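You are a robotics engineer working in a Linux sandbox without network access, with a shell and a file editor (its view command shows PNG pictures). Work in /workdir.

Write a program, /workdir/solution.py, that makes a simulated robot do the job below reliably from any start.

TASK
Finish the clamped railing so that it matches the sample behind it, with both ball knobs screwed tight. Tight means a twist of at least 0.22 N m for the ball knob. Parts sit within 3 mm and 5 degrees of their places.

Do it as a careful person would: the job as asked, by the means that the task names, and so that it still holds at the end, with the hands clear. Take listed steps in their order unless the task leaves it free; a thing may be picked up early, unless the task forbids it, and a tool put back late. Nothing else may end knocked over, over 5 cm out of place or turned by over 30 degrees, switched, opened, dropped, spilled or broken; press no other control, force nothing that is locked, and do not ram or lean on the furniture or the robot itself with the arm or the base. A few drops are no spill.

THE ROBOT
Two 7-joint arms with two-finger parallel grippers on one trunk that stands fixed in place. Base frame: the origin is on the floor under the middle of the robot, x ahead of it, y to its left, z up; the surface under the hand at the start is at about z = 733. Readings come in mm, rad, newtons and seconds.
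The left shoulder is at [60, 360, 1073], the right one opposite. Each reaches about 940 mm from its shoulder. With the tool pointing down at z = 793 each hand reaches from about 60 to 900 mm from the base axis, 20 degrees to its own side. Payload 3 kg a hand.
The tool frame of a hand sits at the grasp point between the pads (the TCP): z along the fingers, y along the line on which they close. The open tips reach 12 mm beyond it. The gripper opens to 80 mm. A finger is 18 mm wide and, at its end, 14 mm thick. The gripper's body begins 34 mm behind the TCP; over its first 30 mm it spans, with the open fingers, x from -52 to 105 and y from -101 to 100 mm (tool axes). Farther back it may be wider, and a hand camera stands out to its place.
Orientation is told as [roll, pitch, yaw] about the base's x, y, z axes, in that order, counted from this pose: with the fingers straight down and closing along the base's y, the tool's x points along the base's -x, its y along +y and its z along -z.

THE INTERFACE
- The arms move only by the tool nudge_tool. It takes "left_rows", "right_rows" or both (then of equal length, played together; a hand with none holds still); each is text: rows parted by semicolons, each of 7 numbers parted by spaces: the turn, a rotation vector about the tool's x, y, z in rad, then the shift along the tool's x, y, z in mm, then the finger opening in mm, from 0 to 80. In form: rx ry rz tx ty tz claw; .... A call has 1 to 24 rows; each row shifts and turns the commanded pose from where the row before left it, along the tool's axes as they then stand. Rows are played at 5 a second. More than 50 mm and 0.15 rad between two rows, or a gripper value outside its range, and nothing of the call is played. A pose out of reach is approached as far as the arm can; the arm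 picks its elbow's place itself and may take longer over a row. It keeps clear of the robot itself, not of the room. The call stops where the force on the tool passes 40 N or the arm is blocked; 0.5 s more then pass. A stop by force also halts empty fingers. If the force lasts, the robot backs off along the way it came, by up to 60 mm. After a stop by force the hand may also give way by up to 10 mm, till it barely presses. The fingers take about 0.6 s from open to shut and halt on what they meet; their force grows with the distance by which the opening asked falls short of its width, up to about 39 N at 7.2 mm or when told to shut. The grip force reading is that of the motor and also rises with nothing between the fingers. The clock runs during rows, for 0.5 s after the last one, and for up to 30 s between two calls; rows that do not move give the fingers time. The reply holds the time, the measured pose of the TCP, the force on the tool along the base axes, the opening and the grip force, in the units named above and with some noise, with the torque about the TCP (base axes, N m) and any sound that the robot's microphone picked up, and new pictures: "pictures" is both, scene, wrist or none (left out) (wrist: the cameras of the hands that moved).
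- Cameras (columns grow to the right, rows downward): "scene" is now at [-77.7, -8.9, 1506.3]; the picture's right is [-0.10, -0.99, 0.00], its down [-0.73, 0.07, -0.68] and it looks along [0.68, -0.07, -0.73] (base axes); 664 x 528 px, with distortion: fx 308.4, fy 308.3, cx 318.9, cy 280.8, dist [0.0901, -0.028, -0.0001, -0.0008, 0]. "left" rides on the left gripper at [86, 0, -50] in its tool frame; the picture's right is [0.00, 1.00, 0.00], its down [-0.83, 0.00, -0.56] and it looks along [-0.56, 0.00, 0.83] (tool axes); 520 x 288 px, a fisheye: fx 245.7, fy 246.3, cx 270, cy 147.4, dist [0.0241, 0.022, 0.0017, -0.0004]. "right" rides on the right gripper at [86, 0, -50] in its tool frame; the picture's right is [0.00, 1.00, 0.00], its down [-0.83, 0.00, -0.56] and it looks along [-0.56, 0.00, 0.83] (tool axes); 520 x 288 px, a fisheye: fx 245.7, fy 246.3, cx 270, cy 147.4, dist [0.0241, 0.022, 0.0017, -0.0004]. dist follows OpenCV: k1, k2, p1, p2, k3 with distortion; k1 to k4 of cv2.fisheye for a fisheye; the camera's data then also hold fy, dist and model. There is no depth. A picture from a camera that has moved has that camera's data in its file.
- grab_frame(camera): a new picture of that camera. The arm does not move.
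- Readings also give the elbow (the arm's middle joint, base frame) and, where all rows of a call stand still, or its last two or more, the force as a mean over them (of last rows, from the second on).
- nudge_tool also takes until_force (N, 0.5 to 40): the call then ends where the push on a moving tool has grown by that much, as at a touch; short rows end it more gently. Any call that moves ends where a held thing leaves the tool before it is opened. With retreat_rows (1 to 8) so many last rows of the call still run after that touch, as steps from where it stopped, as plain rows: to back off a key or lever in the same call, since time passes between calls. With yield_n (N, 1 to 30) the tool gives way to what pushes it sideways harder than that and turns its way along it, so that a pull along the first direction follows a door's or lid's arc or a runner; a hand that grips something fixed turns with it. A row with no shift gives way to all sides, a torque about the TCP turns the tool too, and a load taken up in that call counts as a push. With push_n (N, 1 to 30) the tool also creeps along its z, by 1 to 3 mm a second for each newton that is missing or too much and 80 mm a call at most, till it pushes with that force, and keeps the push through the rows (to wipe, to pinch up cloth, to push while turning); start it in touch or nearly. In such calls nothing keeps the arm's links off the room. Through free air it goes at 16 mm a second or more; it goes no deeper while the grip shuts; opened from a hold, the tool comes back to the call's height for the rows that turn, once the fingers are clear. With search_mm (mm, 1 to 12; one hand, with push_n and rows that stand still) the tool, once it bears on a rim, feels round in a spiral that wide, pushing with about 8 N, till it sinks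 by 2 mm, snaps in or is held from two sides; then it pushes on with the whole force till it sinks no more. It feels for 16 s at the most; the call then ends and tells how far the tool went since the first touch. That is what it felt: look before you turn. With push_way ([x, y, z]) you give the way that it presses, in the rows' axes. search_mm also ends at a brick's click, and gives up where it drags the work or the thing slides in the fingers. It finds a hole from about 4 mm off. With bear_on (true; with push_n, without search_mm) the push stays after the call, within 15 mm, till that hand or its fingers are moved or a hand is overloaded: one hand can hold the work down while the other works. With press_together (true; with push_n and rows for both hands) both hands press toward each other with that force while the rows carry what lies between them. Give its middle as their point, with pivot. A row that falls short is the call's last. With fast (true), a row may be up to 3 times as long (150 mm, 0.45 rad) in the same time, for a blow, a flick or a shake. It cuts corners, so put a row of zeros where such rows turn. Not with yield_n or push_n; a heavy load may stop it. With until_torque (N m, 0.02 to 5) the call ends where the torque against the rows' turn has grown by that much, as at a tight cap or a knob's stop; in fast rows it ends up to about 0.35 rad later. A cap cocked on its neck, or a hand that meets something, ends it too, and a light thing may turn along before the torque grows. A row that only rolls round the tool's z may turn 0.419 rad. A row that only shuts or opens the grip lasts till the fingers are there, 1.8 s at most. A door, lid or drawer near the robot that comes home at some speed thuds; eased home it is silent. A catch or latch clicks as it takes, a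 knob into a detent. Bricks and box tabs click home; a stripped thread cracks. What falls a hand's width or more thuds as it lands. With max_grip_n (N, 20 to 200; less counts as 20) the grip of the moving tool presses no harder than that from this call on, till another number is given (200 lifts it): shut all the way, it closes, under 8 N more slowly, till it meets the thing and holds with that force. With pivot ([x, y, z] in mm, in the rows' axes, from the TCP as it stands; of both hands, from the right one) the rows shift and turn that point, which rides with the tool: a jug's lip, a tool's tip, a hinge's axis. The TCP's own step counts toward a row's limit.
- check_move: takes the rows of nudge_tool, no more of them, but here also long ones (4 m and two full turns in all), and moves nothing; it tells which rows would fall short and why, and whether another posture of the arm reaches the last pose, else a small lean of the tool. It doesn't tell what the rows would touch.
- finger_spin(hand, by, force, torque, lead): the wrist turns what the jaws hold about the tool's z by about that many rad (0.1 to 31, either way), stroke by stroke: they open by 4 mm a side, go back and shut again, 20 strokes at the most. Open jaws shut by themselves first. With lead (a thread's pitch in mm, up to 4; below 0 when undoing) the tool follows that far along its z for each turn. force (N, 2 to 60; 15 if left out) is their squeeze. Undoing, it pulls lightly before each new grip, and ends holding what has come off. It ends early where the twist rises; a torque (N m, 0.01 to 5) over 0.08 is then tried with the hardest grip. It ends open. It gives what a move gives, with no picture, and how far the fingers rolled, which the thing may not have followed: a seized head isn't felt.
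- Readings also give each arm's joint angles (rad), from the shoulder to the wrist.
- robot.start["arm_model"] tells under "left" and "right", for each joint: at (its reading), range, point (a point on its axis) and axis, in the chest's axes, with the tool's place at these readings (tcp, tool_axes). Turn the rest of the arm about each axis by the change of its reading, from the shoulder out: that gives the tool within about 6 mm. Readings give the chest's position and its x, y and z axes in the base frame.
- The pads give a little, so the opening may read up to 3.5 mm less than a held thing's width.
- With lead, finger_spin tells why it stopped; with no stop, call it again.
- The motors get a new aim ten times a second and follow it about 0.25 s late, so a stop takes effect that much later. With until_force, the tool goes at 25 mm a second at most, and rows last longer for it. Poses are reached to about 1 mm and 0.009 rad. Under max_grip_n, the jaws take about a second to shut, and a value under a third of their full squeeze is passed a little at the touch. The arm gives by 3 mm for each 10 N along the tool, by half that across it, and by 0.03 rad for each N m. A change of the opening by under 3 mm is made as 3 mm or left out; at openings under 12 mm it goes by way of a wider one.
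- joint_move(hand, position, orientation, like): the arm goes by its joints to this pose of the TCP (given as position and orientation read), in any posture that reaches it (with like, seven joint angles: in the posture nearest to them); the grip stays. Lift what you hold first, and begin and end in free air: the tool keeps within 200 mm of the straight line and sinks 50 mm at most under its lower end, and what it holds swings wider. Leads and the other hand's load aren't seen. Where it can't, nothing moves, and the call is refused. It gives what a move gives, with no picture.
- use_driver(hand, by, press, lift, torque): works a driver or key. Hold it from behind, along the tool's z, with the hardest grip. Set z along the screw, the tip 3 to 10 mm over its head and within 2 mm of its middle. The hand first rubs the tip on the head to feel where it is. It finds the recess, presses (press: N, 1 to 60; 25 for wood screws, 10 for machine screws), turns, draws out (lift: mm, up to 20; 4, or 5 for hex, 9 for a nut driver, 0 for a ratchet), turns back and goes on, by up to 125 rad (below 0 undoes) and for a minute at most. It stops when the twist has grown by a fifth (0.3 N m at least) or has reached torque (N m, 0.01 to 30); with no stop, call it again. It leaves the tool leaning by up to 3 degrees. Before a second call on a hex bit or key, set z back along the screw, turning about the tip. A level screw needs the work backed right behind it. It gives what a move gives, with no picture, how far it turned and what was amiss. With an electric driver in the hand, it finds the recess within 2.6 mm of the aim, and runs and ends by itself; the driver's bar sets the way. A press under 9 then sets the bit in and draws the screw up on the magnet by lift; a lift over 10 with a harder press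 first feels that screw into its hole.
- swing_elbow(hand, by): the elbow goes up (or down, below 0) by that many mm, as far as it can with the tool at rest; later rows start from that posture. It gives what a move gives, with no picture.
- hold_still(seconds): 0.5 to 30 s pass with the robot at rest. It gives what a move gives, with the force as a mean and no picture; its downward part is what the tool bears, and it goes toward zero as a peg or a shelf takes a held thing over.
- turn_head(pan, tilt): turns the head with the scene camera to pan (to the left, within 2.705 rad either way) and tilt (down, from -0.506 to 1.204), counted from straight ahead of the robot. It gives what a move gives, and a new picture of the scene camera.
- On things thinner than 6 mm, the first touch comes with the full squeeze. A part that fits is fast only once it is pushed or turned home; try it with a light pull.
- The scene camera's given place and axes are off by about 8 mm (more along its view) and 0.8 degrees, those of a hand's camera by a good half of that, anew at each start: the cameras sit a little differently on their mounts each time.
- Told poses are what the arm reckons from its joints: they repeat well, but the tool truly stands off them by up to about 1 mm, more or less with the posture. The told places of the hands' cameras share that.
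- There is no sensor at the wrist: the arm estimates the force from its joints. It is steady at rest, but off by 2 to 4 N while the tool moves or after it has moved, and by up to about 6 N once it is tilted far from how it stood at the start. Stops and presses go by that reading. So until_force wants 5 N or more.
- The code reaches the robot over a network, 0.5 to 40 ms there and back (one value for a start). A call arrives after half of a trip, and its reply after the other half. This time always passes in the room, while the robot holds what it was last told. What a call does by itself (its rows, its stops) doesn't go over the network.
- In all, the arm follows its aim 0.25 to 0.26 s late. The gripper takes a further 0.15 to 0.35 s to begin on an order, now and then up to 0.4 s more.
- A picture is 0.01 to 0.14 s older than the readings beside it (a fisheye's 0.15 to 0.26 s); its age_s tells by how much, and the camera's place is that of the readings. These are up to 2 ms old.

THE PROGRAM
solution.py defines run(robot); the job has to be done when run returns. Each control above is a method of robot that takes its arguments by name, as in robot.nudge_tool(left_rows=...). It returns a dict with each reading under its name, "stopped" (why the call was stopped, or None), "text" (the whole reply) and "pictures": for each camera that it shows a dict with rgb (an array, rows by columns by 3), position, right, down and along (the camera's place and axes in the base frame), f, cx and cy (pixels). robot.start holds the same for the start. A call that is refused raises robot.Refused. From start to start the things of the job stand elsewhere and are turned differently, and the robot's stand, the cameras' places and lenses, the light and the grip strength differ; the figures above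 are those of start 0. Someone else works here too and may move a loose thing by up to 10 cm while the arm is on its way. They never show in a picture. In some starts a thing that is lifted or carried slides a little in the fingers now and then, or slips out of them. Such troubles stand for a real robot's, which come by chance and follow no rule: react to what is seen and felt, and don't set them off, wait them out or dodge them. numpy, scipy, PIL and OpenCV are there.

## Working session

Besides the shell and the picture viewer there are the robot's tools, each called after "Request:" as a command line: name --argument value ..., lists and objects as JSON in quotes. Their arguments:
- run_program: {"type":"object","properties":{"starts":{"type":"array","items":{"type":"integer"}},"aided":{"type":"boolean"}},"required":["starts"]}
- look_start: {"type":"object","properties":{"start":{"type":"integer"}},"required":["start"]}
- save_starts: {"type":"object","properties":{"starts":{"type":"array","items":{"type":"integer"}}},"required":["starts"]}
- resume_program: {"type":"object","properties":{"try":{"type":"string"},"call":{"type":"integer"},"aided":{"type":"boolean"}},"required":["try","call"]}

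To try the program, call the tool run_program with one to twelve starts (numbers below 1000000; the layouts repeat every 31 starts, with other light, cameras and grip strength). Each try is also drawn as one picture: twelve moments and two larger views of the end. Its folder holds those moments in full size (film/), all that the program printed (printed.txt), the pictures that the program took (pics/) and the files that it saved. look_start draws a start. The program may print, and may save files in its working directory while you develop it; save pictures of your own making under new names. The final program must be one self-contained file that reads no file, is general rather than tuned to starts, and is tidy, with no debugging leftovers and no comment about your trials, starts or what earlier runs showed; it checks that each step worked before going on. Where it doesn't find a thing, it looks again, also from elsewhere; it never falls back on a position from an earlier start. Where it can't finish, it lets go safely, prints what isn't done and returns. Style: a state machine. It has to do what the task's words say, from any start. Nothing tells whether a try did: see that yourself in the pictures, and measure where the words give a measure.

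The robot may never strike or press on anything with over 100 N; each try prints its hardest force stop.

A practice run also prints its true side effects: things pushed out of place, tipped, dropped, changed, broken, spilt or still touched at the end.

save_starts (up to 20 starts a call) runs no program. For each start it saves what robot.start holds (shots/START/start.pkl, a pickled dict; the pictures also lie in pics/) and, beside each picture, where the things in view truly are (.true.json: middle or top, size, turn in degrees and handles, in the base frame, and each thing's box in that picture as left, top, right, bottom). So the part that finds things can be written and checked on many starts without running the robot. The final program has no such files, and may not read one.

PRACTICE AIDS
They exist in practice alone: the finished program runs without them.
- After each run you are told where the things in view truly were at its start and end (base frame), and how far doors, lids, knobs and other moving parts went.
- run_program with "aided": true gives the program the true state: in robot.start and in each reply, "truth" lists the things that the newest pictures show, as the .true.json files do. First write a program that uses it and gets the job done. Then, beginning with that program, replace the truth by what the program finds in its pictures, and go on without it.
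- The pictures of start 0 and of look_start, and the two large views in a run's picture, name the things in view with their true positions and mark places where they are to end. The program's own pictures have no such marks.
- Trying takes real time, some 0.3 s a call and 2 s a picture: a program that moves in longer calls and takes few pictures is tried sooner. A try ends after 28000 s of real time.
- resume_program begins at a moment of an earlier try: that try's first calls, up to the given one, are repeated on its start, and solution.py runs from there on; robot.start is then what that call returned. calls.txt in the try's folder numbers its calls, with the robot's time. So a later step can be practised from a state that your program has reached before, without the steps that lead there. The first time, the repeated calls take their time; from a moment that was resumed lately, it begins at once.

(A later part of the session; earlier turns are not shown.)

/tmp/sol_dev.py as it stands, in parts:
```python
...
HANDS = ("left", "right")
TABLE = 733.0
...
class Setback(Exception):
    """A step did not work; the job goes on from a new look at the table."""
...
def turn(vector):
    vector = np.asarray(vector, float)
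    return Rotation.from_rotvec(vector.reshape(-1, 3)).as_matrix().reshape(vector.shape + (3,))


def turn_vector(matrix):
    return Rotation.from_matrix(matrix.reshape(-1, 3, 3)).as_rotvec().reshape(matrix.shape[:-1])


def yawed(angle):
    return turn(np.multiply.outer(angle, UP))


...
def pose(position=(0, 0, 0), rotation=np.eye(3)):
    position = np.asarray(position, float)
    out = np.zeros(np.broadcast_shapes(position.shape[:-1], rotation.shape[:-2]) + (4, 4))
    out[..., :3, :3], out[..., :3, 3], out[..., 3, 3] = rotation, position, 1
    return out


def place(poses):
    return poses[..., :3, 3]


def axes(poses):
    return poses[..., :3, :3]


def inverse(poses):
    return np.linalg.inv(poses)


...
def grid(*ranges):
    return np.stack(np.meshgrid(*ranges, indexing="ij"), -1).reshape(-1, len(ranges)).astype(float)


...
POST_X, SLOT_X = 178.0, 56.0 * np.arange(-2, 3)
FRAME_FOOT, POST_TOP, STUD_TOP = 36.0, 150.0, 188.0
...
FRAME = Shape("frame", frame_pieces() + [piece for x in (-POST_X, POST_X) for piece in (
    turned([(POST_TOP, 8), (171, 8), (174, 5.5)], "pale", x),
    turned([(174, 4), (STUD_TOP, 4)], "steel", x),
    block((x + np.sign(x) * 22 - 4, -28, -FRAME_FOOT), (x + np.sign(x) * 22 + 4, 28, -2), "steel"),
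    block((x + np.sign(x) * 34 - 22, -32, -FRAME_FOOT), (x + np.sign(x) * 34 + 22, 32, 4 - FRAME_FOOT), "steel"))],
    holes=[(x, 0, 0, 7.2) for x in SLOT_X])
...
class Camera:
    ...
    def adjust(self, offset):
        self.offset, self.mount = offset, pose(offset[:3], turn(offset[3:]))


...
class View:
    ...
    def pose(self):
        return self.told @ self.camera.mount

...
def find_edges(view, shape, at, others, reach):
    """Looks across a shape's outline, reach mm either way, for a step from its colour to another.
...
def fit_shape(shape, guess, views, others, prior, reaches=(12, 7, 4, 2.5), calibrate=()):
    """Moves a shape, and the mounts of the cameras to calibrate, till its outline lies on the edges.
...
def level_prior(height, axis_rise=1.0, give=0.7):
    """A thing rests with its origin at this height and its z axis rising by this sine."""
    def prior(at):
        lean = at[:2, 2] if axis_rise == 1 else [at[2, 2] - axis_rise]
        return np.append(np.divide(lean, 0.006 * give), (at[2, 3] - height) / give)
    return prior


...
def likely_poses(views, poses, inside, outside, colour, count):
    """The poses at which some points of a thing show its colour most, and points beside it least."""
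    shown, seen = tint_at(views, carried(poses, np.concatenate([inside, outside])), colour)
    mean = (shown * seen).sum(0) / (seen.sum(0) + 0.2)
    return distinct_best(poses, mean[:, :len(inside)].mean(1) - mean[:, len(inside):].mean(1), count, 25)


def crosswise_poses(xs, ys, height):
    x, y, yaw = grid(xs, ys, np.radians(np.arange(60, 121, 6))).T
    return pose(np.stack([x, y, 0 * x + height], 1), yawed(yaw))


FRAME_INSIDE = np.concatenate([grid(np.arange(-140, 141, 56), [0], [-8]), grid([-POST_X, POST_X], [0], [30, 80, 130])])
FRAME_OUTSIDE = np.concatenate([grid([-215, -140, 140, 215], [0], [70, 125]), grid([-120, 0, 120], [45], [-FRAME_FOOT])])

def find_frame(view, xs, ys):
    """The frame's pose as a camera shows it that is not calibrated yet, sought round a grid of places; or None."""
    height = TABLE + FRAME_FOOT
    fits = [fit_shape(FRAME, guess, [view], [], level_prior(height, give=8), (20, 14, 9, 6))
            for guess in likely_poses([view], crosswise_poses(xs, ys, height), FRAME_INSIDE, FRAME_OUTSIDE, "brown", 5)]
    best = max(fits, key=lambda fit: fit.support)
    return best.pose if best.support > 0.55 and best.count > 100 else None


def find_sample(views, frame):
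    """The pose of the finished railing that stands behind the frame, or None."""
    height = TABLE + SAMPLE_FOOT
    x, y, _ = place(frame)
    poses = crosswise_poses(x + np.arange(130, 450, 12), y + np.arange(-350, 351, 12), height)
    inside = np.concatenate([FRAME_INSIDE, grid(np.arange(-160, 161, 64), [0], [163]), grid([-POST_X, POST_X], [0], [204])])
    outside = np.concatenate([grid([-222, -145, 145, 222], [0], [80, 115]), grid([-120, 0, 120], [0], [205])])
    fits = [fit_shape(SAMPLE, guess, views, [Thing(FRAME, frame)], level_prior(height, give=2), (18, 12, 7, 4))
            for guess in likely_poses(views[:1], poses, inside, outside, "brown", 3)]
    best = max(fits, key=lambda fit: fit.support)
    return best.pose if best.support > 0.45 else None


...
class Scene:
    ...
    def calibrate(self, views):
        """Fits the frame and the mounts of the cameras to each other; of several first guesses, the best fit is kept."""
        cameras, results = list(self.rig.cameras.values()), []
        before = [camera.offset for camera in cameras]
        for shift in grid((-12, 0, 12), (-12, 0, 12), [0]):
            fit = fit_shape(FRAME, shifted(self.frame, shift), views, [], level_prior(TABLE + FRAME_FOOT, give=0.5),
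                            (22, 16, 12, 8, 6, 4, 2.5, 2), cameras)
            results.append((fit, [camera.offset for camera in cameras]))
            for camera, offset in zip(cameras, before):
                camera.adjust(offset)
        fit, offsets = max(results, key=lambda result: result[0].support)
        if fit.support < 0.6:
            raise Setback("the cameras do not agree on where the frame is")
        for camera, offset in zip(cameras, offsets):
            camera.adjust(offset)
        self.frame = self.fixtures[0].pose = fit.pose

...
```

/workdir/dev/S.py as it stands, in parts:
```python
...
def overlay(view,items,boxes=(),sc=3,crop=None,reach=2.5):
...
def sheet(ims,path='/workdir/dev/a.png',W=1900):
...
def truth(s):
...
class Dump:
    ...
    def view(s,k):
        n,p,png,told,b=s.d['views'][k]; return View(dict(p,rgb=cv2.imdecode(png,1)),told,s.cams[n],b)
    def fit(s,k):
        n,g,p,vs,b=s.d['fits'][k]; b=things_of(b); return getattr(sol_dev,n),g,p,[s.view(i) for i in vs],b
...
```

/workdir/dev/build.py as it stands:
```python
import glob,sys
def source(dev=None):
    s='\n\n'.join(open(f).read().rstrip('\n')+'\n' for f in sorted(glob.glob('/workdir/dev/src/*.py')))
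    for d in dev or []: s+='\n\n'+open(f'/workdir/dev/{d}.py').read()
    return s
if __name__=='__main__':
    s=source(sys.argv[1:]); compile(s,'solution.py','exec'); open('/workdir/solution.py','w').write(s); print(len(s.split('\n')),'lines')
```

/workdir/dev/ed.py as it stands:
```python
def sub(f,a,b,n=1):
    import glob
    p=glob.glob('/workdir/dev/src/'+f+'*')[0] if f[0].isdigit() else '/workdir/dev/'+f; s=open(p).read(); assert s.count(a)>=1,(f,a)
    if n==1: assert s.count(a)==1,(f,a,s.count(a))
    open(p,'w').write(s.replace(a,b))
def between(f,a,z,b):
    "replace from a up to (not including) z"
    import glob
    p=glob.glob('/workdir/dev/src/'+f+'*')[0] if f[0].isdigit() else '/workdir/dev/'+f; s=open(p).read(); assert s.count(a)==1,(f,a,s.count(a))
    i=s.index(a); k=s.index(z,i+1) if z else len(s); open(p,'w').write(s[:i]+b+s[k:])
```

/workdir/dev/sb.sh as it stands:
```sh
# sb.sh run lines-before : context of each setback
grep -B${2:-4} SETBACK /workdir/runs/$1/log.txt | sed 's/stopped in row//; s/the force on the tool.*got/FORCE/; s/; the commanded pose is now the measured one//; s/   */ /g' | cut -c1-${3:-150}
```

```bash
cd /workdir/dev; export OMP_NUM_THREADS=1 OPENBLAS_NUM_THREADS=1; cat > t72.py <<'E'
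from S import *
D=Dump('030_start2028'); F=truth(13)[0]
print({n:(c.offset*[1,1,1,57,57,57]) for n,c in D.cams.items()})
sh,g,p,vs,b=D.fit(4); print('guess',place(g-F),np.degrees(turn_vector(axes(g)@axes(F).T)),'fit',place(p-F),np.degrees(turn_vector(axes(p)@axes(F).T)))
ids=D.d['fits'][4][3]; print([D.d['views'][i][0][0] for i in ids])
for v in vs:
    e=find_edges(v,FRAME,F,[],2); print('%d/%d'%((e.weights>.3).sum(),len(e.weights)),end=' ')
print()
for n,c in D.cams.items(): c.spread=np.repeat([5,0.009] if n in HANDS else [10,0.015],3); c.adjust(np.zeros(6))
head=D.view(ids[0]-2); hv=D.view(ids[0]-1); print(D.d['views'][ids[0]-2][0],D.d['views'][ids[0]-1][0])
rough=find_frame(head,np.arange(500,900,12),np.arange(-600,601,12)); print('rough',place(rough-F),np.degrees(turn_vector(axes(rough)@axes(F).T)))
fr=find_frame(hv,rough[0,3]+np.arange(-90,91,9),rough[1,3]+np.arange(-90,91,9)); print('hand',place(fr-F),np.degrees(turn_vector(axes(fr)@axes(F).T)))
ims=[overlay(hv,[(FRAME,fr)],sc=1.6,reach=6)]
m=inverse(head.told)@fr@inverse(rough)@head.pose; head.camera.adjust(np.append(place(m),turn_vector(axes(m)))); print(head.camera.offset*[1,1,1,57,57,57])
f=fit_shape(FRAME,g,vs,[],level_prior(TABLE+FRAME_FOOT,give=.5),(22,16,12,8,6,4,2.5,2),list(D.cams.values()))
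print(f.support,{n:(c.offset*[1,1,1,57,57,57]) for n,c in D.cams.items()})
for v in vs:
    e=find_edges(v,FRAME,f.pose,[],2); print('%d/%d'%((e.weights>.3).sum(),len(e.weights)),end=' ')
sheet(ims+[overlay(v,[(FRAME,f.pose)],sc=1.6,crop=20) for v in (vs[0],vs[1],vs[8])])
E
python3 t72.py
```

```text
{'left': array([-0.79,  0.79, -1.3 , -0.11,  0.09,  0.06]), 'right': array([-0.01, -0.88, -6.85, -0.37,  0.39, -0.3 ]), 'scene': array([ 0.81,  0.86, -6.64, -0.44, -0.3 ,  0.57])}
guess [-1.42 53.9  -1.31] [ 0.72 -5.42 -0.59] fit [-0.01 56.06 -0.91] [-0.01 -0.03 -0.04]
['s', 'l', 'l', 'l', 'l', 'l', 'l', 'l', 'r', 'r', 'r', 'r', 'r', 'r', 'r']
312/363 287/319 288/301 200/202 242/286 288/333 0/0 213/256 308/338 207/252 305/330 224/273 316/359 17/32 184/222 
scene right
rough [ 9.83 -7.6  -1.34] [-0.87 -0.81  0.06]
hand [-1.42 53.9  -1.31] [ 0.72 -5.42 -0.59]
[-31.74 100.7  -10.73   4.05  -1.45   2.32]
0.5361430395913155 {'left': array([-0.34,  0.99, -0.56, -0.01,  0.05,  0.08]), 'right': array([ 0.41, -2.31, -5.98, -0.54,  0.34, -0.24]), 'scene': array([-21.26,   4.49, -11.75,  -0.77,  -2.07,   0.37])}
317/363 164/319 192/275 176/230 158/301 144/323 0/0 101/250 163/321 170/281 174/340 146/294 170/357 0/0 121/260 
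```

View /workdir/dev/a.png

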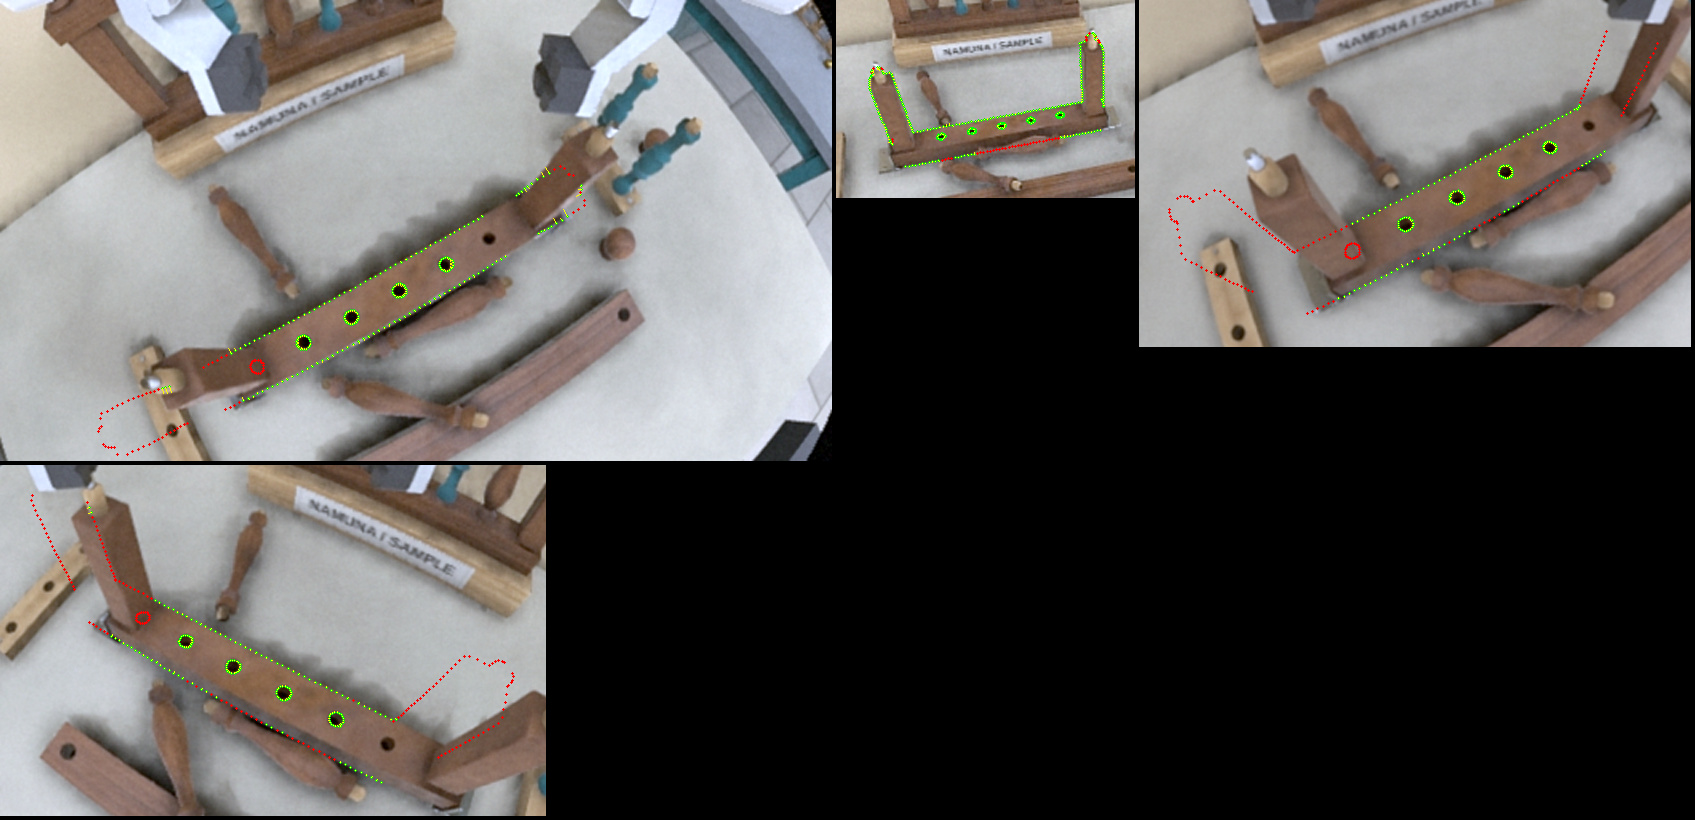

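```bash
cd /workdir/dev; export OMP_NUM_THREADS=1 OPENBLAS_NUM_THREADS=1; python3 - <<'E'
from ed import *
between('04','def find_frame(view','def find_sample','''def find_frame(view, xs, ys):
    """The frame's pose as a camera shows it that is not calibrated yet, sought round a grid of places; or None.

    Much of the outline also fits a hole farther on, so those places are compared too.
    """
    def best_fit(guesses):
        fits = [fit_shape(FRAME, guess, [view], [], level_prior(height, give=8), (20, 14, 9, 6)) for guess in guesses]
        return max(fits, key=lambda fit: fit.support)

    height = TABLE + FRAME_FOOT
    first = best_fit(likely_poses([view], crosswise_poses(xs, ys, height), FRAME_INSIDE, FRAME_OUTSIDE, "brown", 5))
    level = pose([*place(first.pose)[:2], height], yawed(np.arctan2(first.pose[1, 0], first.pose[0, 0])))
    best = best_fit([first.pose, *level @ pose(grid(SLOT_X, [0], [0]))])
    return best.pose if best.support > 0.55 and best.count > 100 else None


''')
sub('08','if fit.support < 0.6:\n            raise Setback("the cameras','if fit.support < 0.65:\n            raise Setback("the cameras')
E
cat > t73.py <<'E'
from S import *
# locate on real high views, with extra errors
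rng=np.random.default_rng(int(sys.argv[1])); extra=float(sys.argv[2]); E_=[]
for run in sys.argv[3:]:
    D=Dump(run); ids=D.d['fits'][0][3]; F=truth(int(run.split('start')[1])%31)[0]
    for c in D.cams.values(): c.adjust(np.zeros(6))
    head,hv=D.view(ids[0]-2),D.view(ids[0]-1); t1,t2=head.told,hv.told
    for k in range(4):
        for v,t,sg in ((head,t1,[6,6,10,.011,.011,.011]),(hv,t2,[3.3,3.3,5.5,.006,.006,.006])):
            o=extra*rng.normal(size=6)*sg; v.told=t@pose(o[:3],turn(o[3:]))
        rough=find_frame(head,np.arange(500,900,12),np.arange(-600,601,12))
        fr=None if rough is None else find_frame(hv,rough[0,3]+np.arange(-90,91,9),rough[1,3]+np.arange(-90,91,9))
        if fr is None: print(run,'none',rough is None); continue
        e=np.linalg.norm(place(fr-F)); E_.append(e)
        if e>28: print(run,place(rough-F),place(fr-F))
        if not extra: break
print(np.percentile(E_,[50,90,99,100]),len(E_))
E
R=$(cd ../runs; ls -d 029* 030* 031*); (python3 t73.py 0 0 $R; python3 t73.py 2 0.7 $R) > /tmp/o1.txt 2>&1 & python3 t73.py 1 1.2 $R > /tmp/o2.txt 2>&1; wait; cat /tmp/o1.txt /tmp/o2.txt
```

```text
[ 5.96  9.81 12.86 13.23] 31
[ 7.53 14.   17.6  18.32] 124
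[ 9.91 17.43 22.29 23.72] 124
```

```bash
cd /workdir; pgrep -fa "t[0-9]+.py"; rm -rf /tmp/src_v10; cp -r dev/src /tmp/src_v10; python3 dev/build.py tail_log; grep -c "_stop" solution.py
```

```text
2465 lines
9
```

Request:
run_program --starts '[1051,1043,1025,1026,1027,1028,1029,1030]' --aided false

```text
start 1051: the program ran to its end; ended at 1254 s after 389 calls; force stops 0; side effects: none; picture: runs/032_start1051/film.png
truly, at the start (base frame, mm): brown vase baluster middle [614.0, 404.0, 749.0], turned 63.0 degrees; teal bobbin baluster middle [660.0, -310.0, 828.0], turned -90.0 degrees; brown vase baluster middle [839.0, 292.0, 749.0], turned -4.0 degrees; teal bobbin baluster middle [730.0, -310.0, 828.0], turned -90.0 degrees; brown vase baluster middle [640.0, 5.0, 749.0], turned -180.0 degrees; top rail middle [566.0, 61.0, 746.0], turned -90.0 degrees; ball knob middle [572.0, -275.0, 757.0], turned -82.0 degrees; ball knob middle [488.0, -270.0, 757.0], turned -106.0 degrees; finished railing sample middle [959.0, -75.0, 892.0], turned -78.0 degrees
truly, at the end (base frame, mm): brown vase baluster middle [690.0, 112.0, 844.0], turned 138.0 degrees; teal bobbin baluster middle [690.0, 56.0, 844.0], turned -53.0 degrees; brown vase baluster middle [690.0, 0.0, 844.0], turned 30.0 degrees; teal bobbin baluster middle [690.0, -56.0, 844.0], turned -57.0 degrees; brown vase baluster middle [690.0, -111.0, 844.0], turned -11.0 degrees; top rail middle [689.0, 1.0, 932.0], turned -90.0 degrees; ball knob middle [690.0, -178.0, 969.0], turned -78.0 degrees; ball knob middle [690.0, 178.0, 969.0], turned -66.0 degrees
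Setback: the right hand did not get there: it fell short.
The railing is finished and both ball knobs are tight.

start 1043: the program ran to its end; ended at 1134 s after 361 calls; force stops 0; side effects: none; picture: runs/032_start1043/film.png
truly, at the start (base frame, mm): brown vase baluster middle [811.0, -13.0, 749.0], turned -168.0 degrees; teal bobbin baluster middle [710.0, -460.0, 828.0], turned -90.0 degrees; brown vase baluster middle [727.0, 109.0, 749.0], turned 95.0 degrees; teal bobbin baluster middle [780.0, -460.0, 828.0], turned -90.0 degrees; brown vase baluster middle [734.0, 255.0, 749.0], turned -78.0 degrees; top rail middle [613.0, -137.0, 746.0], turned -101.0 degrees; ball knob middle [505.0, -327.0, 757.0], turned -77.0 degrees; ball knob middle [584.0, -427.0, 757.0], turned -71.0 degrees
truly, at the end (base frame, mm): brown vase baluster middle [740.0, -150.0, 844.0], turned 105.0 degrees; teal bobbin baluster middle [740.0, -94.0, 844.0], turned -40.0 degrees; brown vase baluster middle [739.0, -262.0, 844.0], turned 43.0 degrees; teal bobbin baluster middle [740.0, -206.0, 844.0], turned -41.0 degrees; brown vase baluster middle [740.0, -38.0, 844.0], turned 141.0 degrees; top rail middle [740.0, -149.0, 932.0], turned -90.0 degrees; ball knob middle [740.0, -328.0, 969.0], turned -82.0 degrees; ball knob middle [740.0, 28.0, 969.0], turned 38.0 degrees
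Setback: the brown baluster did not come up: stopped in row 6 (left hand): the held thing left the tool; the commanded pose is now the measured one.
The railing is finished and both ball knobs are tight.

start 1025: the program ran to its end; ended at 1296 s after 454 calls; force stops 0; side effects: none; picture: runs/032_start1025/film.png
truly, at the start (base frame, mm): brown vase baluster middle [573.0, 61.0, 749.0], turned -162.0 degrees; teal bobbin baluster middle [760.0, -410.0, 828.0], turned -90.0 degrees; brown vase baluster middle [654.0, 141.0, 749.0], turned 63.0 degrees; teal bobbin baluster middle [830.0, -410.0, 828.0], turned -90.0 degrees; brown vase baluster middle [785.0, 309.0, 749.0], turned -146.0 degrees; top rail middle [644.0, -100.0, 746.0], turned -91.0 degrees; ball knob middle [581.0, -359.0, 757.0], turned 12.0 degrees; ball knob middle [620.0, -459.0, 757.0], turned -52.0 degrees
truly, at the end (base frame, mm): brown vase baluster middle [791.0, 12.0, 844.0], turned 121.0 degrees; teal bobbin baluster middle [790.0, -44.0, 844.0], turned -169.0 degrees; brown vase baluster middle [790.0, -101.0, 844.0], turned 31.0 degrees; teal bobbin baluster middle [790.0, -156.0, 844.0], turned -45.0 degrees; brown vase baluster middle [790.0, -212.0, 844.0], turned 59.0 degrees; top rail middle [790.0, -100.0, 932.0], turned -90.0 degrees; ball knob middle [790.0, -278.0, 969.0], turned 23.0 degrees; ball knob middle [790.0, 78.0, 969.0], turned 45.0 degrees
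Setback: a top rail is not seen where it was.
Setback: something is in the way under the ball knob.
Setback: the ball knob is no longer where it was.
Setback: the left hand did not get there: stopped in row 5 (left hand): the held thing left the tool; the commanded pose is now the measured one.
The railing is finished and both ball knobs are tight.

start 1026: the program ran to its end; ended at 1192 s after 369 calls; force stops 0; side effects: none; picture: runs/032_start1026/film.png
truly, at the start (base frame, mm): brown vase baluster middle [695.0, -42.0, 749.0], turned 178.0 degrees; teal bobbin baluster middle [710.0, -460.0, 828.0], turned -90.0 degrees; brown vase baluster middle [871.0, 199.0, 749.0], turned -97.0 degrees; teal bobbin baluster middle [780.0, -460.0, 828.0], turned -90.0 degrees; brown vase baluster middle [635.0, 227.0, 749.0], turned 121.0 degrees; top rail middle [564.0, -153.0, 746.0], turned 77.0 degrees; ball knob middle [571.0, -431.0, 757.0], turned -98.0 degrees; ball knob middle [479.0, -417.0, 757.0], turned -75.0 degrees
truly, at the end (base frame, mm): brown vase baluster middle [740.0, -38.0, 844.0], turned 79.0 degrees; teal bobbin baluster middle [740.0, -206.0, 844.0], turned -36.0 degrees; brown vase baluster middle [740.0, -150.0, 844.0], turned 87.0 degrees; teal bobbin baluster middle [740.0, -94.0, 844.0], turned -37.0 degrees; brown vase baluster middle [740.0, -262.0, 844.0], turned 33.0 degrees; top rail middle [740.0, -149.0, 932.0], turned 90.0 degrees; ball knob middle [740.0, 28.0, 969.0], turned 27.0 degrees; ball knob middle [740.0, -328.0, 969.0], turned -145.0 degrees
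The railing is finished and both ball knobs are tight.

start 1027: the program ran to its end; ended at 1583 s after 531 calls; force stops 0; side effects: none; picture: runs/032_start1027/film.png
truly, at the start (base frame, mm): brown vase baluster middle [523.0, 227.0, 749.0], turned 82.0 degrees; teal bobbin baluster middle [660.0, -310.0, 828.0], turned -90.0 degrees; brown vase baluster middle [735.0, -25.0, 749.0], turned -177.0 degrees; teal bobbin baluster middle [730.0, -310.0, 828.0], turned -90.0 degrees; brown vase baluster middle [418.0, 82.0, 749.0], turned 142.0 degrees; top rail middle [578.0, -30.0, 746.0], turned -89.0 degrees; ball knob middle [467.0, -188.0, 757.0], turned -71.0 degrees; ball knob middle [508.0, -294.0, 757.0], turned -133.0 degrees
truly, at the end (base frame, mm): brown vase baluster middle [690.0, -1.0, 844.0], turned 146.0 degrees; teal bobbin baluster middle [690.0, -57.0, 844.0], turned -52.0 degrees; brown vase baluster middle [690.0, 112.0, 844.0], turned -121.0 degrees; teal bobbin baluster middle [690.0, 55.0, 844.0], turned -74.0 degrees; brown vase baluster middle [689.0, -112.0, 844.0], turned -140.0 degrees; top rail middle [689.0, 0.0, 932.0], turned -90.0 degrees; ball knob middle [690.0, -178.0, 969.0], turned -76.0 degrees; ball knob middle [690.0, 178.0, 969.0], turned 45.0 degrees
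Setback: the right hand did not get there: stopped in row 14 (right hand): the held thing left the tool; the commanded pose is now the measured one.
The railing is finished and both ball knobs are tight.

start 1028: the program ran to its end; ended at 1101 s after 371 calls; force stops 0; side effects: none; picture: runs/032_start1028/film.png
truly, at the start (base frame, mm): brown vase baluster middle [682.0, -89.0, 760.0], turned -23.0 degrees; teal bobbin baluster middle [760.0, -360.0, 828.0], turned -90.0 degrees; brown vase baluster middle [774.0, 359.0, 749.0], turned -102.0 degrees; teal bobbin baluster middle [830.0, -360.0, 828.0], turned -90.0 degrees; brown vase baluster middle [624.0, 261.0, 749.0], turned -139.0 degrees; top rail middle [634.0, -42.0, 746.0], turned -92.0 degrees; ball knob middle [557.0, -203.0, 757.0], turned 75.0 degrees; ball knob middle [582.0, -339.0, 757.0], turned -63.0 degrees
truly, at the end (base frame, mm): brown vase baluster middle [790.0, -163.0, 844.0], turned 116.0 degrees; teal bobbin baluster middle [790.0, -106.0, 844.0], turned -48.0 degrees; brown vase baluster middle [790.0, 61.0, 844.0], turned -158.0 degrees; teal bobbin baluster middle [790.0, 5.0, 844.0], turned -61.0 degrees; brown vase baluster middle [790.0, -51.0, 844.0], turned 34.0 degrees; top rail middle [791.0, -50.0, 932.0], turned -90.0 degrees; ball knob middle [790.0, -228.0, 969.0], turned 68.0 degrees; ball knob middle [790.0, 128.0, 969.0], turned -29.0 degrees
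Setback: the brown baluster did not come up: stopped in row 5 (right hand): the held thing left the tool; the commanded pose is now the measured one.
The railing is finished and both ball knobs are tight.

start 1029: the program ran to its end; ended at 1134 s after 380 calls; force stops 0; side effects: none; picture: runs/032_start1029/film.png
truly, at the start (base frame, mm): brown vase baluster middle [790.0, 386.0, 749.0], turned 42.0 degrees; teal bobbin baluster middle [660.0, -310.0, 828.0], turned -90.0 degrees; brown vase baluster middle [756.0, -22.0, 749.0], turned 20.0 degrees; teal bobbin baluster middle [730.0, -310.0, 828.0], turned -90.0 degrees; brown vase baluster middle [735.0, 382.0, 749.0], turned 57.0 degrees; top rail middle [508.0, 23.0, 746.0], turned 63.0 degrees; ball knob middle [548.0, -236.0, 757.0], turned 175.0 degrees; ball knob middle [468.0, -360.0, 757.0], turned -20.0 degrees
truly, at the end (base frame, mm): brown vase baluster middle [690.0, -113.0, 844.0], turned 41.0 degrees; teal bobbin baluster middle [690.0, 56.0, 844.0], turned -59.0 degrees; brown vase baluster middle [690.0, 111.0, 844.0], turned 81.0 degrees; teal bobbin baluster middle [690.0, -56.0, 844.0], turned -54.0 degrees; brown vase baluster middle [690.0, 0.0, 844.0], turned 13.0 degrees; top rail middle [690.0, -1.0, 932.0], turned 90.0 degrees; ball knob middle [690.0, -178.0, 969.0], turned 176.0 degrees; ball knob middle [690.0, 178.0, 969.0], turned 15.0 degrees
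Setback: the ball knob does not sit in its place.
The railing is finished and both ball knobs are tight.

start 1030: the program ran to its end; ended at 1277 s after 366 calls; force stops 0; side effects: none; picture: runs/032_start1030/film.png
truly, at the start (base frame, mm): brown vase baluster middle [840.0, 273.0, 749.0], turned -17.0 degrees; teal bobbin baluster middle [660.0, -210.0, 828.0], turned -90.0 degrees; brown vase baluster middle [837.0, 372.0, 749.0], turned 146.0 degrees; teal bobbin baluster middle [730.0, -210.0, 828.0], turned -90.0 degrees; brown vase baluster middle [497.0, 384.0, 749.0], turned 20.0 degrees; top rail middle [498.0, 105.0, 746.0], turned -121.0 degrees; ball knob middle [571.0, -143.0, 757.0], turned -158.0 degrees; ball knob middle [547.0, -246.0, 757.0], turned -79.0 degrees
truly, at the end (base frame, mm): brown vase baluster middle [690.0, -12.0, 844.0], turned 36.0 degrees; teal bobbin baluster middle [690.0, 44.0, 844.0], turned -57.0 degrees; brown vase baluster middle [690.0, 100.0, 844.0], turned -8.0 degrees; teal bobbin baluster middle [690.0, 156.0, 844.0], turned -91.0 degrees; brown vase baluster middle [690.0, 212.0, 844.0], turned 116.0 degrees; top rail middle [689.0, 100.0, 932.0], turned 90.0 degrees; ball knob middle [690.0, 278.0, 969.0], turned -147.0 degrees; ball knob middle [690.0, -78.0, 969.0], turned -69.0 degrees
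Setback: the right hand did not get there: stopped in row 7 (right hand): the held thing left the tool; the commanded pose is now the measured one.
The railing is finished and both ball knobs are tight.
```

```bash
cd /workdir; bash dev/sb.sh 032_start1051 5 190; echo; bash dev/sb.sh 032_start1029 9 190; grep -A22 "does not sit" runs/032_start1029/log.txt | sed 's/   */ /g' | cut -c1-170; echo; bash dev/sb.sh 032_start1025 7 170
```

```text
[248s c91] nudge_tool right {'until_force': 8} -> 8 (right hand): FORCE [399. 258.5 749.9] F [ 0.2 -0.8 -0.7] w 14.0 
[248s c91] lower -> -0.9
[255s c95] fit#21 refit VASE [35] sup 0.94 n 143 err 0.4 moved [ 0.7 2.7 -0.1] 4.0
[255s c95] CHOOSE
[263s c99] PICK brown baluster [430.7 242.6 749.6] r(71,45,t0)o50s2.2 seat 
[273s c101] SETBACK the right hand did not get there: it fell short

[581s c283] lower -> 6.7
[581s c283] SCREW
[634s c284] finger_spin right {'by': 14, 'force': 15, 'torque': 0.35, 'lead': 1.25} -> None [ 690.5 -178.8 979.6] F [-1.7 -1.4 -0.6] w 57.5 13.998 
[700s c285] finger_spin right {'by': 14, 'force': 15, 'torque': 0.35, 'lead': 1.25} -> None [ 690.3 -178.9 976.3] F [ 0. -3.3 -0.7] w 57.5 13.998 
[750s c286] finger_spin right {'by': 14, 'force': 15, 'torque': 0.35, 'lead': 1.25} -> the twist at the wrist rose to the torque asked for [ 690.2 -178.7 975.4] F [ 0. -0.8 -1. ] w 57.6 9.77
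[763s c287] finger_spin right {'by': 14, 'force': 15, 'torque': 0.35, 'lead': 1.25} -> the twist at the wrist rose to the torque asked for [ 690.1 -178.8 975.7] F [-1.4 -1.4 -0.7] w 57.6 0.0
[769s c292] fit#84 anchor FRAME [92] sup 0.98 n 79 err 1.0 moved [ 0.7 -0.4 -0. ] 0.8
[769s c292] fit#85 anchor FRAME [93] sup 0.76 n 13 err 1.0 moved [-0.7 0.2 -0. ] 0.8
[769s c292] fit#86 confirm KNOB [92, 93] sup 0.51 n 24 err 0.9 moved [ 0.1 0. -1.3] 1.4
[769s c292] SETBACK the ball knob does not sit in its place
[769s c292] SETBACK the ball knob does not sit in its place
[769s c292] BACK_OFF
[778s c296] SURVEY
[813s c314] CHOOSE
[813s c315] RETURN_TO_KNOB
[822s c317] SCREW
[836s c318] finger_spin right {'by': 14, 'force': 15, 'torque': 0.35, 'lead': 1.25} -> the twist at the wrist rose to the torque asked for [ 690. -178.7 975.3] F [-1.7 -1
[848s c319] finger_spin right {'by': 14, 'force': 15, 'torque': 0.35, 'lead': 1.25} -> the twist at the wrist rose to the torque asked for [ 690.4 -178.6 975.5] F [-1.8 -
[860s c325] fit#87 anchor FRAME [102] sup 0.76 n 63 err 1.0 moved [-0.2 0.2 0.1] 0.5
[860s c325] fit#88 anchor FRAME [103] sup 0.00 n 0 err inf moved [0. 0. 0.] 0.0
[860s c325] fit#89 confirm KNOB [102, 103] sup 0.93 n 54 err 0.6 moved [ 1.8 -1. -1.5] 2.6
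[860s c325] CHOOSE
[868s c328] PICK ball knob [ 468.3 -360.2 760.2] r(0,75,t0)o63s2.8 
[874s c330] fit#90 refit KNOB [105] sup 0.98 n 50 err 0.3 moved [-0.4 -0.6 -0. ] 0.8
[878s c332] fit#91 refit KNOB [105, 106] sup 0.98 n 99 err 0.3 moved [0.1 0. 0.1] 0.2
[889s c338] fit#92 fitted KNOB [107] sup 0.92 n 22 err 0.4 moved [-0.1 0.1 0. ] 0.3
[889s c338] CARRY
[891s c339] LAY_DOWN ball knob [ 467.3 -361.3 855.7] r(0,75,t-0)o62s2.5 
[891s c340] fit#93 fitted KNOB [108] sup 0.88 n 21 err 0.5 moved [-0.1 -0. -0. ] 0.1
[895s c342] nudge_tool right {'until_force': 8} -> stopped in row 8 (right hand): the force on the tool changed by as much as was asked; the commanded pose now lies on th
[895s c342] lower -> -0.3
[901s c346] fit#94 refit KNOB [109] sup 0.94 n 47 err 0.3 moved [-0. 0.1 -0. ] 0.2
[901s c346] CHOOSE

[162s c69] fit#19 anchor FRAME [29] sup 0.96 n 253 err 0.9 moved [-0.1 0.1 0.3] 0.5
[162s c69] fit#20 confirm VASE [28, 29] sup 0.99 n 126 err 0.9 moved [-0.3 -0.2 -0. ] 0.6
[162s c69] CHOOSE
[172s c73] PICK brown baluster [653.3 141. 748.7] l(-31,0,t-0)o57s2.6 
[179s c75] fit#21 refit VASE [31] sup 0.95 n 140 err 0.3 moved [ 1.7 0.4 -0. ] 1.9
[182s c77] fit#22 refit VASE [31, 32] sup 0.93 n 244 err 0.3 moved [-0.7 0. -0.1] 0.8
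[182s c77] GONE fit#23 top rail [ 643.8 -100.2 746. ] [32]
[182s c77] SETBACK a top rail is not seen where it was
--
[831s c308] fit#92 refit KNOB [103, 104] sup 1.00 n 111 err 0.3 moved [-0.1 0.1 -0. ] 0.2
[842s c314] fit#93 fitted KNOB [105] sup 0.93 n 27 err 0.4 moved [-0.3 0.4 -0. ] 0.5
[842s c314] CARRY
[846s c315] LAY_DOWN ball knob [ 618.8 -459.2 856.4] r(0,90,t-0)o62s2.5 
[846s c316] fit#94 fitted KNOB [106] sup 1.00 n 29 err 0.4 moved [-0. 0. -0.] 0.2
[848s c318] nudge_tool right {'until_force': 8} -> 4 (right hand): the held thing left the tool [ 501. -260.9 776.3] F [-0.1 -0.5 2.8] w 26.5 
[848s c318] lower -> 13.3
[848s c318] SETBACK something is in the way under the ball knob
[848s c318] BACK_OFF
[856s c322] SURVEY
[892s c340] CHOOSE
[892s c341] PICK ball knob [ 472.2 -261.8 760.5] l(0,90,t-0)o63s2.8 seat 
[899s c344] fit#95 refit KNOB [115] sup 0.96 n 51 err 0.4 moved [ 0.8 0.4 -0. ] 0.9
[903s c346] fit#96 refit KNOB [115, 116] sup 0.49 n 53 err 0.4 moved [ 0. 0. -0.] 0.1
[903s c346] SETBACK the ball knob is no longer where it was
--
[948s c368] CHOOSE
[948s c369] PICK ball knob [ 550.3 -220.9 760.4] l(0,90,t-0)o63s2.9 seat 
[955s c371] fit#97 refit KNOB [125] sup 0.98 n 52 err 0.4 moved [ 1.2 -0.1 0. ] 1.2
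[958s c373] fit#98 refit KNOB [125, 126] sup 0.94 n 102 err 0.3 moved [-0.2 -0.1 0.3] 0.4
[969s c379] fit#99 fitted KNOB [127] sup 0.95 n 21 err 0.4 moved [ 0.2 -0.4 0.1] 0.6
[969s c379] CARRY
[971s c380] nudge_tool left {} -> 5 (left hand): the held thing left the tool [ 621.5 -134. 910.3] F [ 0.3 0.9 -2. ] w 8.8 
[971s c380] SETBACK the left hand did not get there: 5 (left hand): the held thing left the tool
```

View /workdir/runs/032_start1029/film.png

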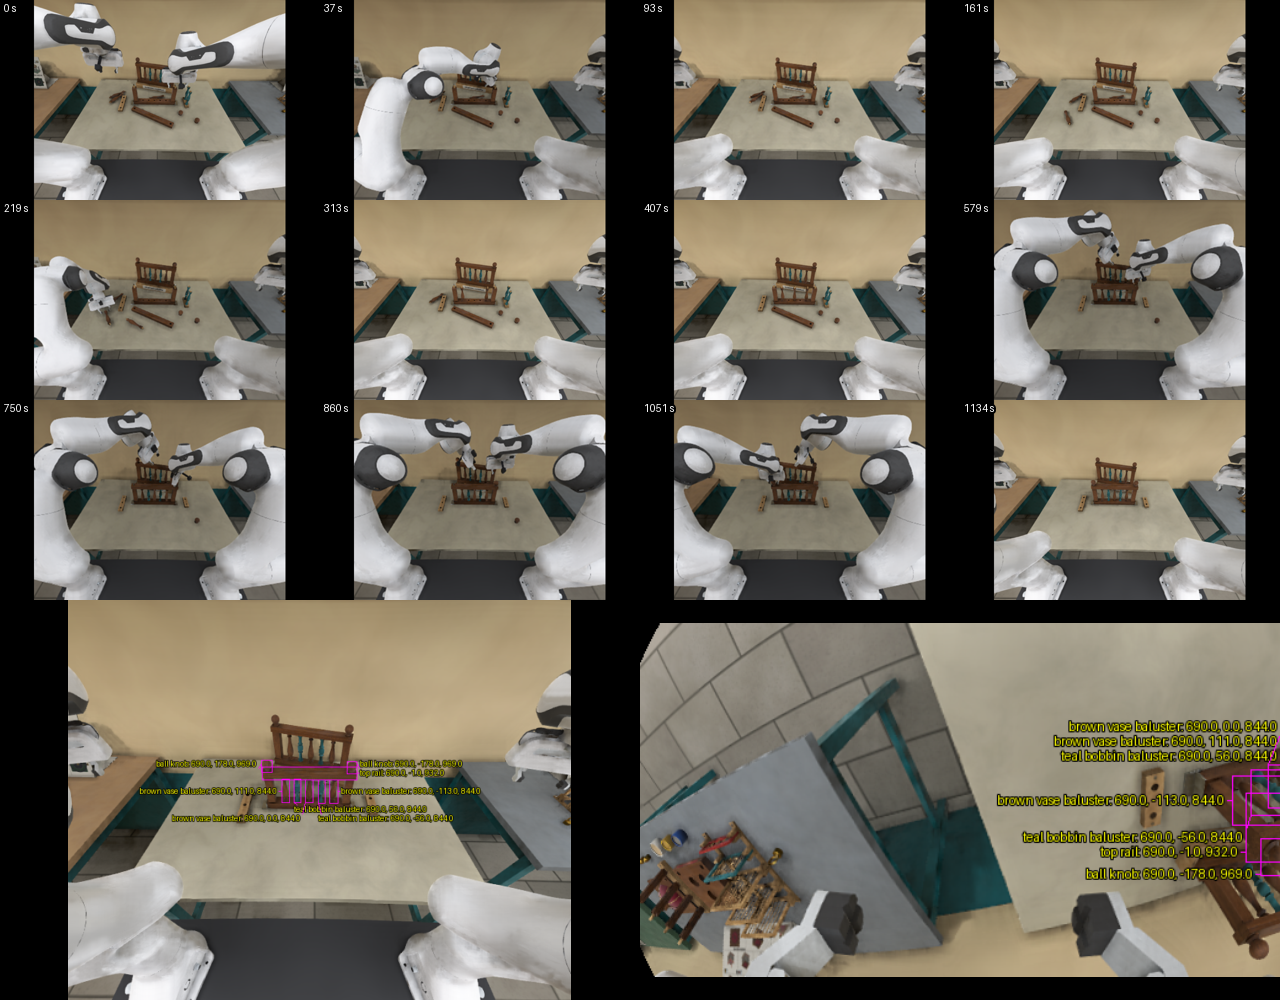

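```bash
cd /workdir; grep -il crack runs/*/log.txt runs/*/calls.txt | head; sed -n 99,103p runs/032_start1051/calls.txt | cut -c1-250; python3 dev/build.py; python3 - <<'E'
import ast,re,collections
s=open('solution.py').read(); t=ast.parse(s)
defs=set()
for n in ast.walk(t):
    if isinstance(n,(ast.FunctionDef,ast.ClassDef)): defs.add(n.name)
    if isinstance(n,ast.Name) and isinstance(n.ctx,ast.Store): defs.add(n.id)
    if isinstance(n,ast.Attribute) and isinstance(n.ctx,ast.Store): defs.add(n.attr)
    if isinstance(n,ast.alias): defs.add(n.asname or n.name)
use=collections.Counter()
for n in ast.walk(t):
    if isinstance(n,ast.Name) and isinstance(n.ctx,ast.Load): use[n.id]+=1
    if isinstance(n,ast.Attribute) and isinstance(n.ctx,ast.Load): use[n.attr]+=1
print('unused',sorted(d for d in defs if not use[d]))
top={n.name for n in t.body if isinstance(n,(ast.FunctionDef,ast.ClassDef))}
for f in ast.walk(t):
    if isinstance(f,ast.FunctionDef):
        st={n.id for n in ast.walk(f) if isinstance(n,ast.Name) and isinstance(n.ctx,ast.Store)}|{a.arg for a in f.args.args}
        ld={n.id for n in ast.walk(f) if isinstance(n,ast.Name) and isinstance(n.ctx,ast.Load)}
        if st&top: print('shadow',f.name,st&top)
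        if st-ld-{'_','self'}: print('unused local',f.name,st-ld-{'_','self'})
L=s.splitlines(); print(len(L),collections.Counter(min(len(l)//5*5,140) for l in L if len(l)>=120))
for i,l in enumerate(L,1):
    if len(l)>125: print(i,len(l),l.strip()[:60])
E
cat dev/build.py
```

```text
99 263.1 s grab_frame
100 270.3 s nudge_tool
101 273.4 s nudge_tool
102 274.7 s nudge_tool
103 276.2 s nudge_tool
2394 lines
unused ['_', '__init__']
shadow baluster {'run'}
shadow distinct_best {'apart'}
shadow tour {'apart'}
shadow novelty {'apart'}
2393 Counter({120: 33, 125: 21, 135: 5, 140: 1})
163 135 BOBBIN = baluster("teal baluster", "teal", [[(16, 9), (22, 1
233 126 return ([Seat(shape, pose([x, 0, 75], turn([0 if foot_down e
293 129 return np.stack([x * (0.67 + ramp(-z, 34, 100) * (0.33 - 0.2
299 128 BUMPS = {hand: np.concatenate([box_skin((-39, 55, -145), (39
545 127 return np.concatenate([e.misses(moved) for e in found] + [pr
549 128 swells = np.repeat(np.diag([np.clip(0.5 * g.mean() ** 2, 0.1
662 128 weights = np.array([inside * ~hidden(view.eye, points, joine
670 135 low, high = (share(carried(sample, grid([x - 12.5, x + 12.5]
687 135 level = fit_shape(shape, guess if free.support < 0.6 else fr
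708 129 self.blank(view, self.weights[-1], carried(view.robot_boxes[
770 137 cv2.fillConvexPoly(alike if piece.colour in (colour, "other"
820 126 return sorted(views, key=lambda view: np.linalg.norm(view.ey
940 129 ways = [side * directions[:, 4], -side * directions[:, 5], u
1096 127 GRIPS[VASE], SPARE_GRIPS[VASE], SKEW_GRIPS[VASE] = baluster_
1145 127 pushes.append(Press(tool, opening, 0.3 - abs(pitch) - 2 * ab
1256 129 merit = (np.log(ease[left]) + 0.7 * np.log(np.clip(slack, 0.
1351 126 self.clouds = carried(self.tools, np.array([np.concatenate([
1612 126 tools = tools[(slack > 0.15) & (terrain.link_room(links) > 2
1801 128 (self.fixtures if thing.shape in racks else self.loose).appe
1888 126 """The space that the best way of getting hold of a part tak
1958 128 options = [option for part in parts if not self.lying_on(par
2139 126 best = max((fitted(0, 0, roll) for roll in np.unique(skew * 
2277 137 fit = fit_shape(part.shape, part.pose, self.close_views(), s
2367 140 if terrain.room(carried(down, np.concatenate([load, hand_clo
import glob,sys
def source(dev=None):
    s='\n\n'.join(open(f).read().rstrip('\n')+'\n' for f in sorted(glob.glob('/workdir/dev/src/*.py')))
    for d in dev or []: s+='\n\n'+open(f'/workdir/dev/{d}.py').read()
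    return s
if __name__=='__main__':
    s=source(sys.argv[1:]); compile(s,'solution.py','exec'); open('/workdir/solution.py','w').write(s); print(len(s.split('\n')),'lines')
```

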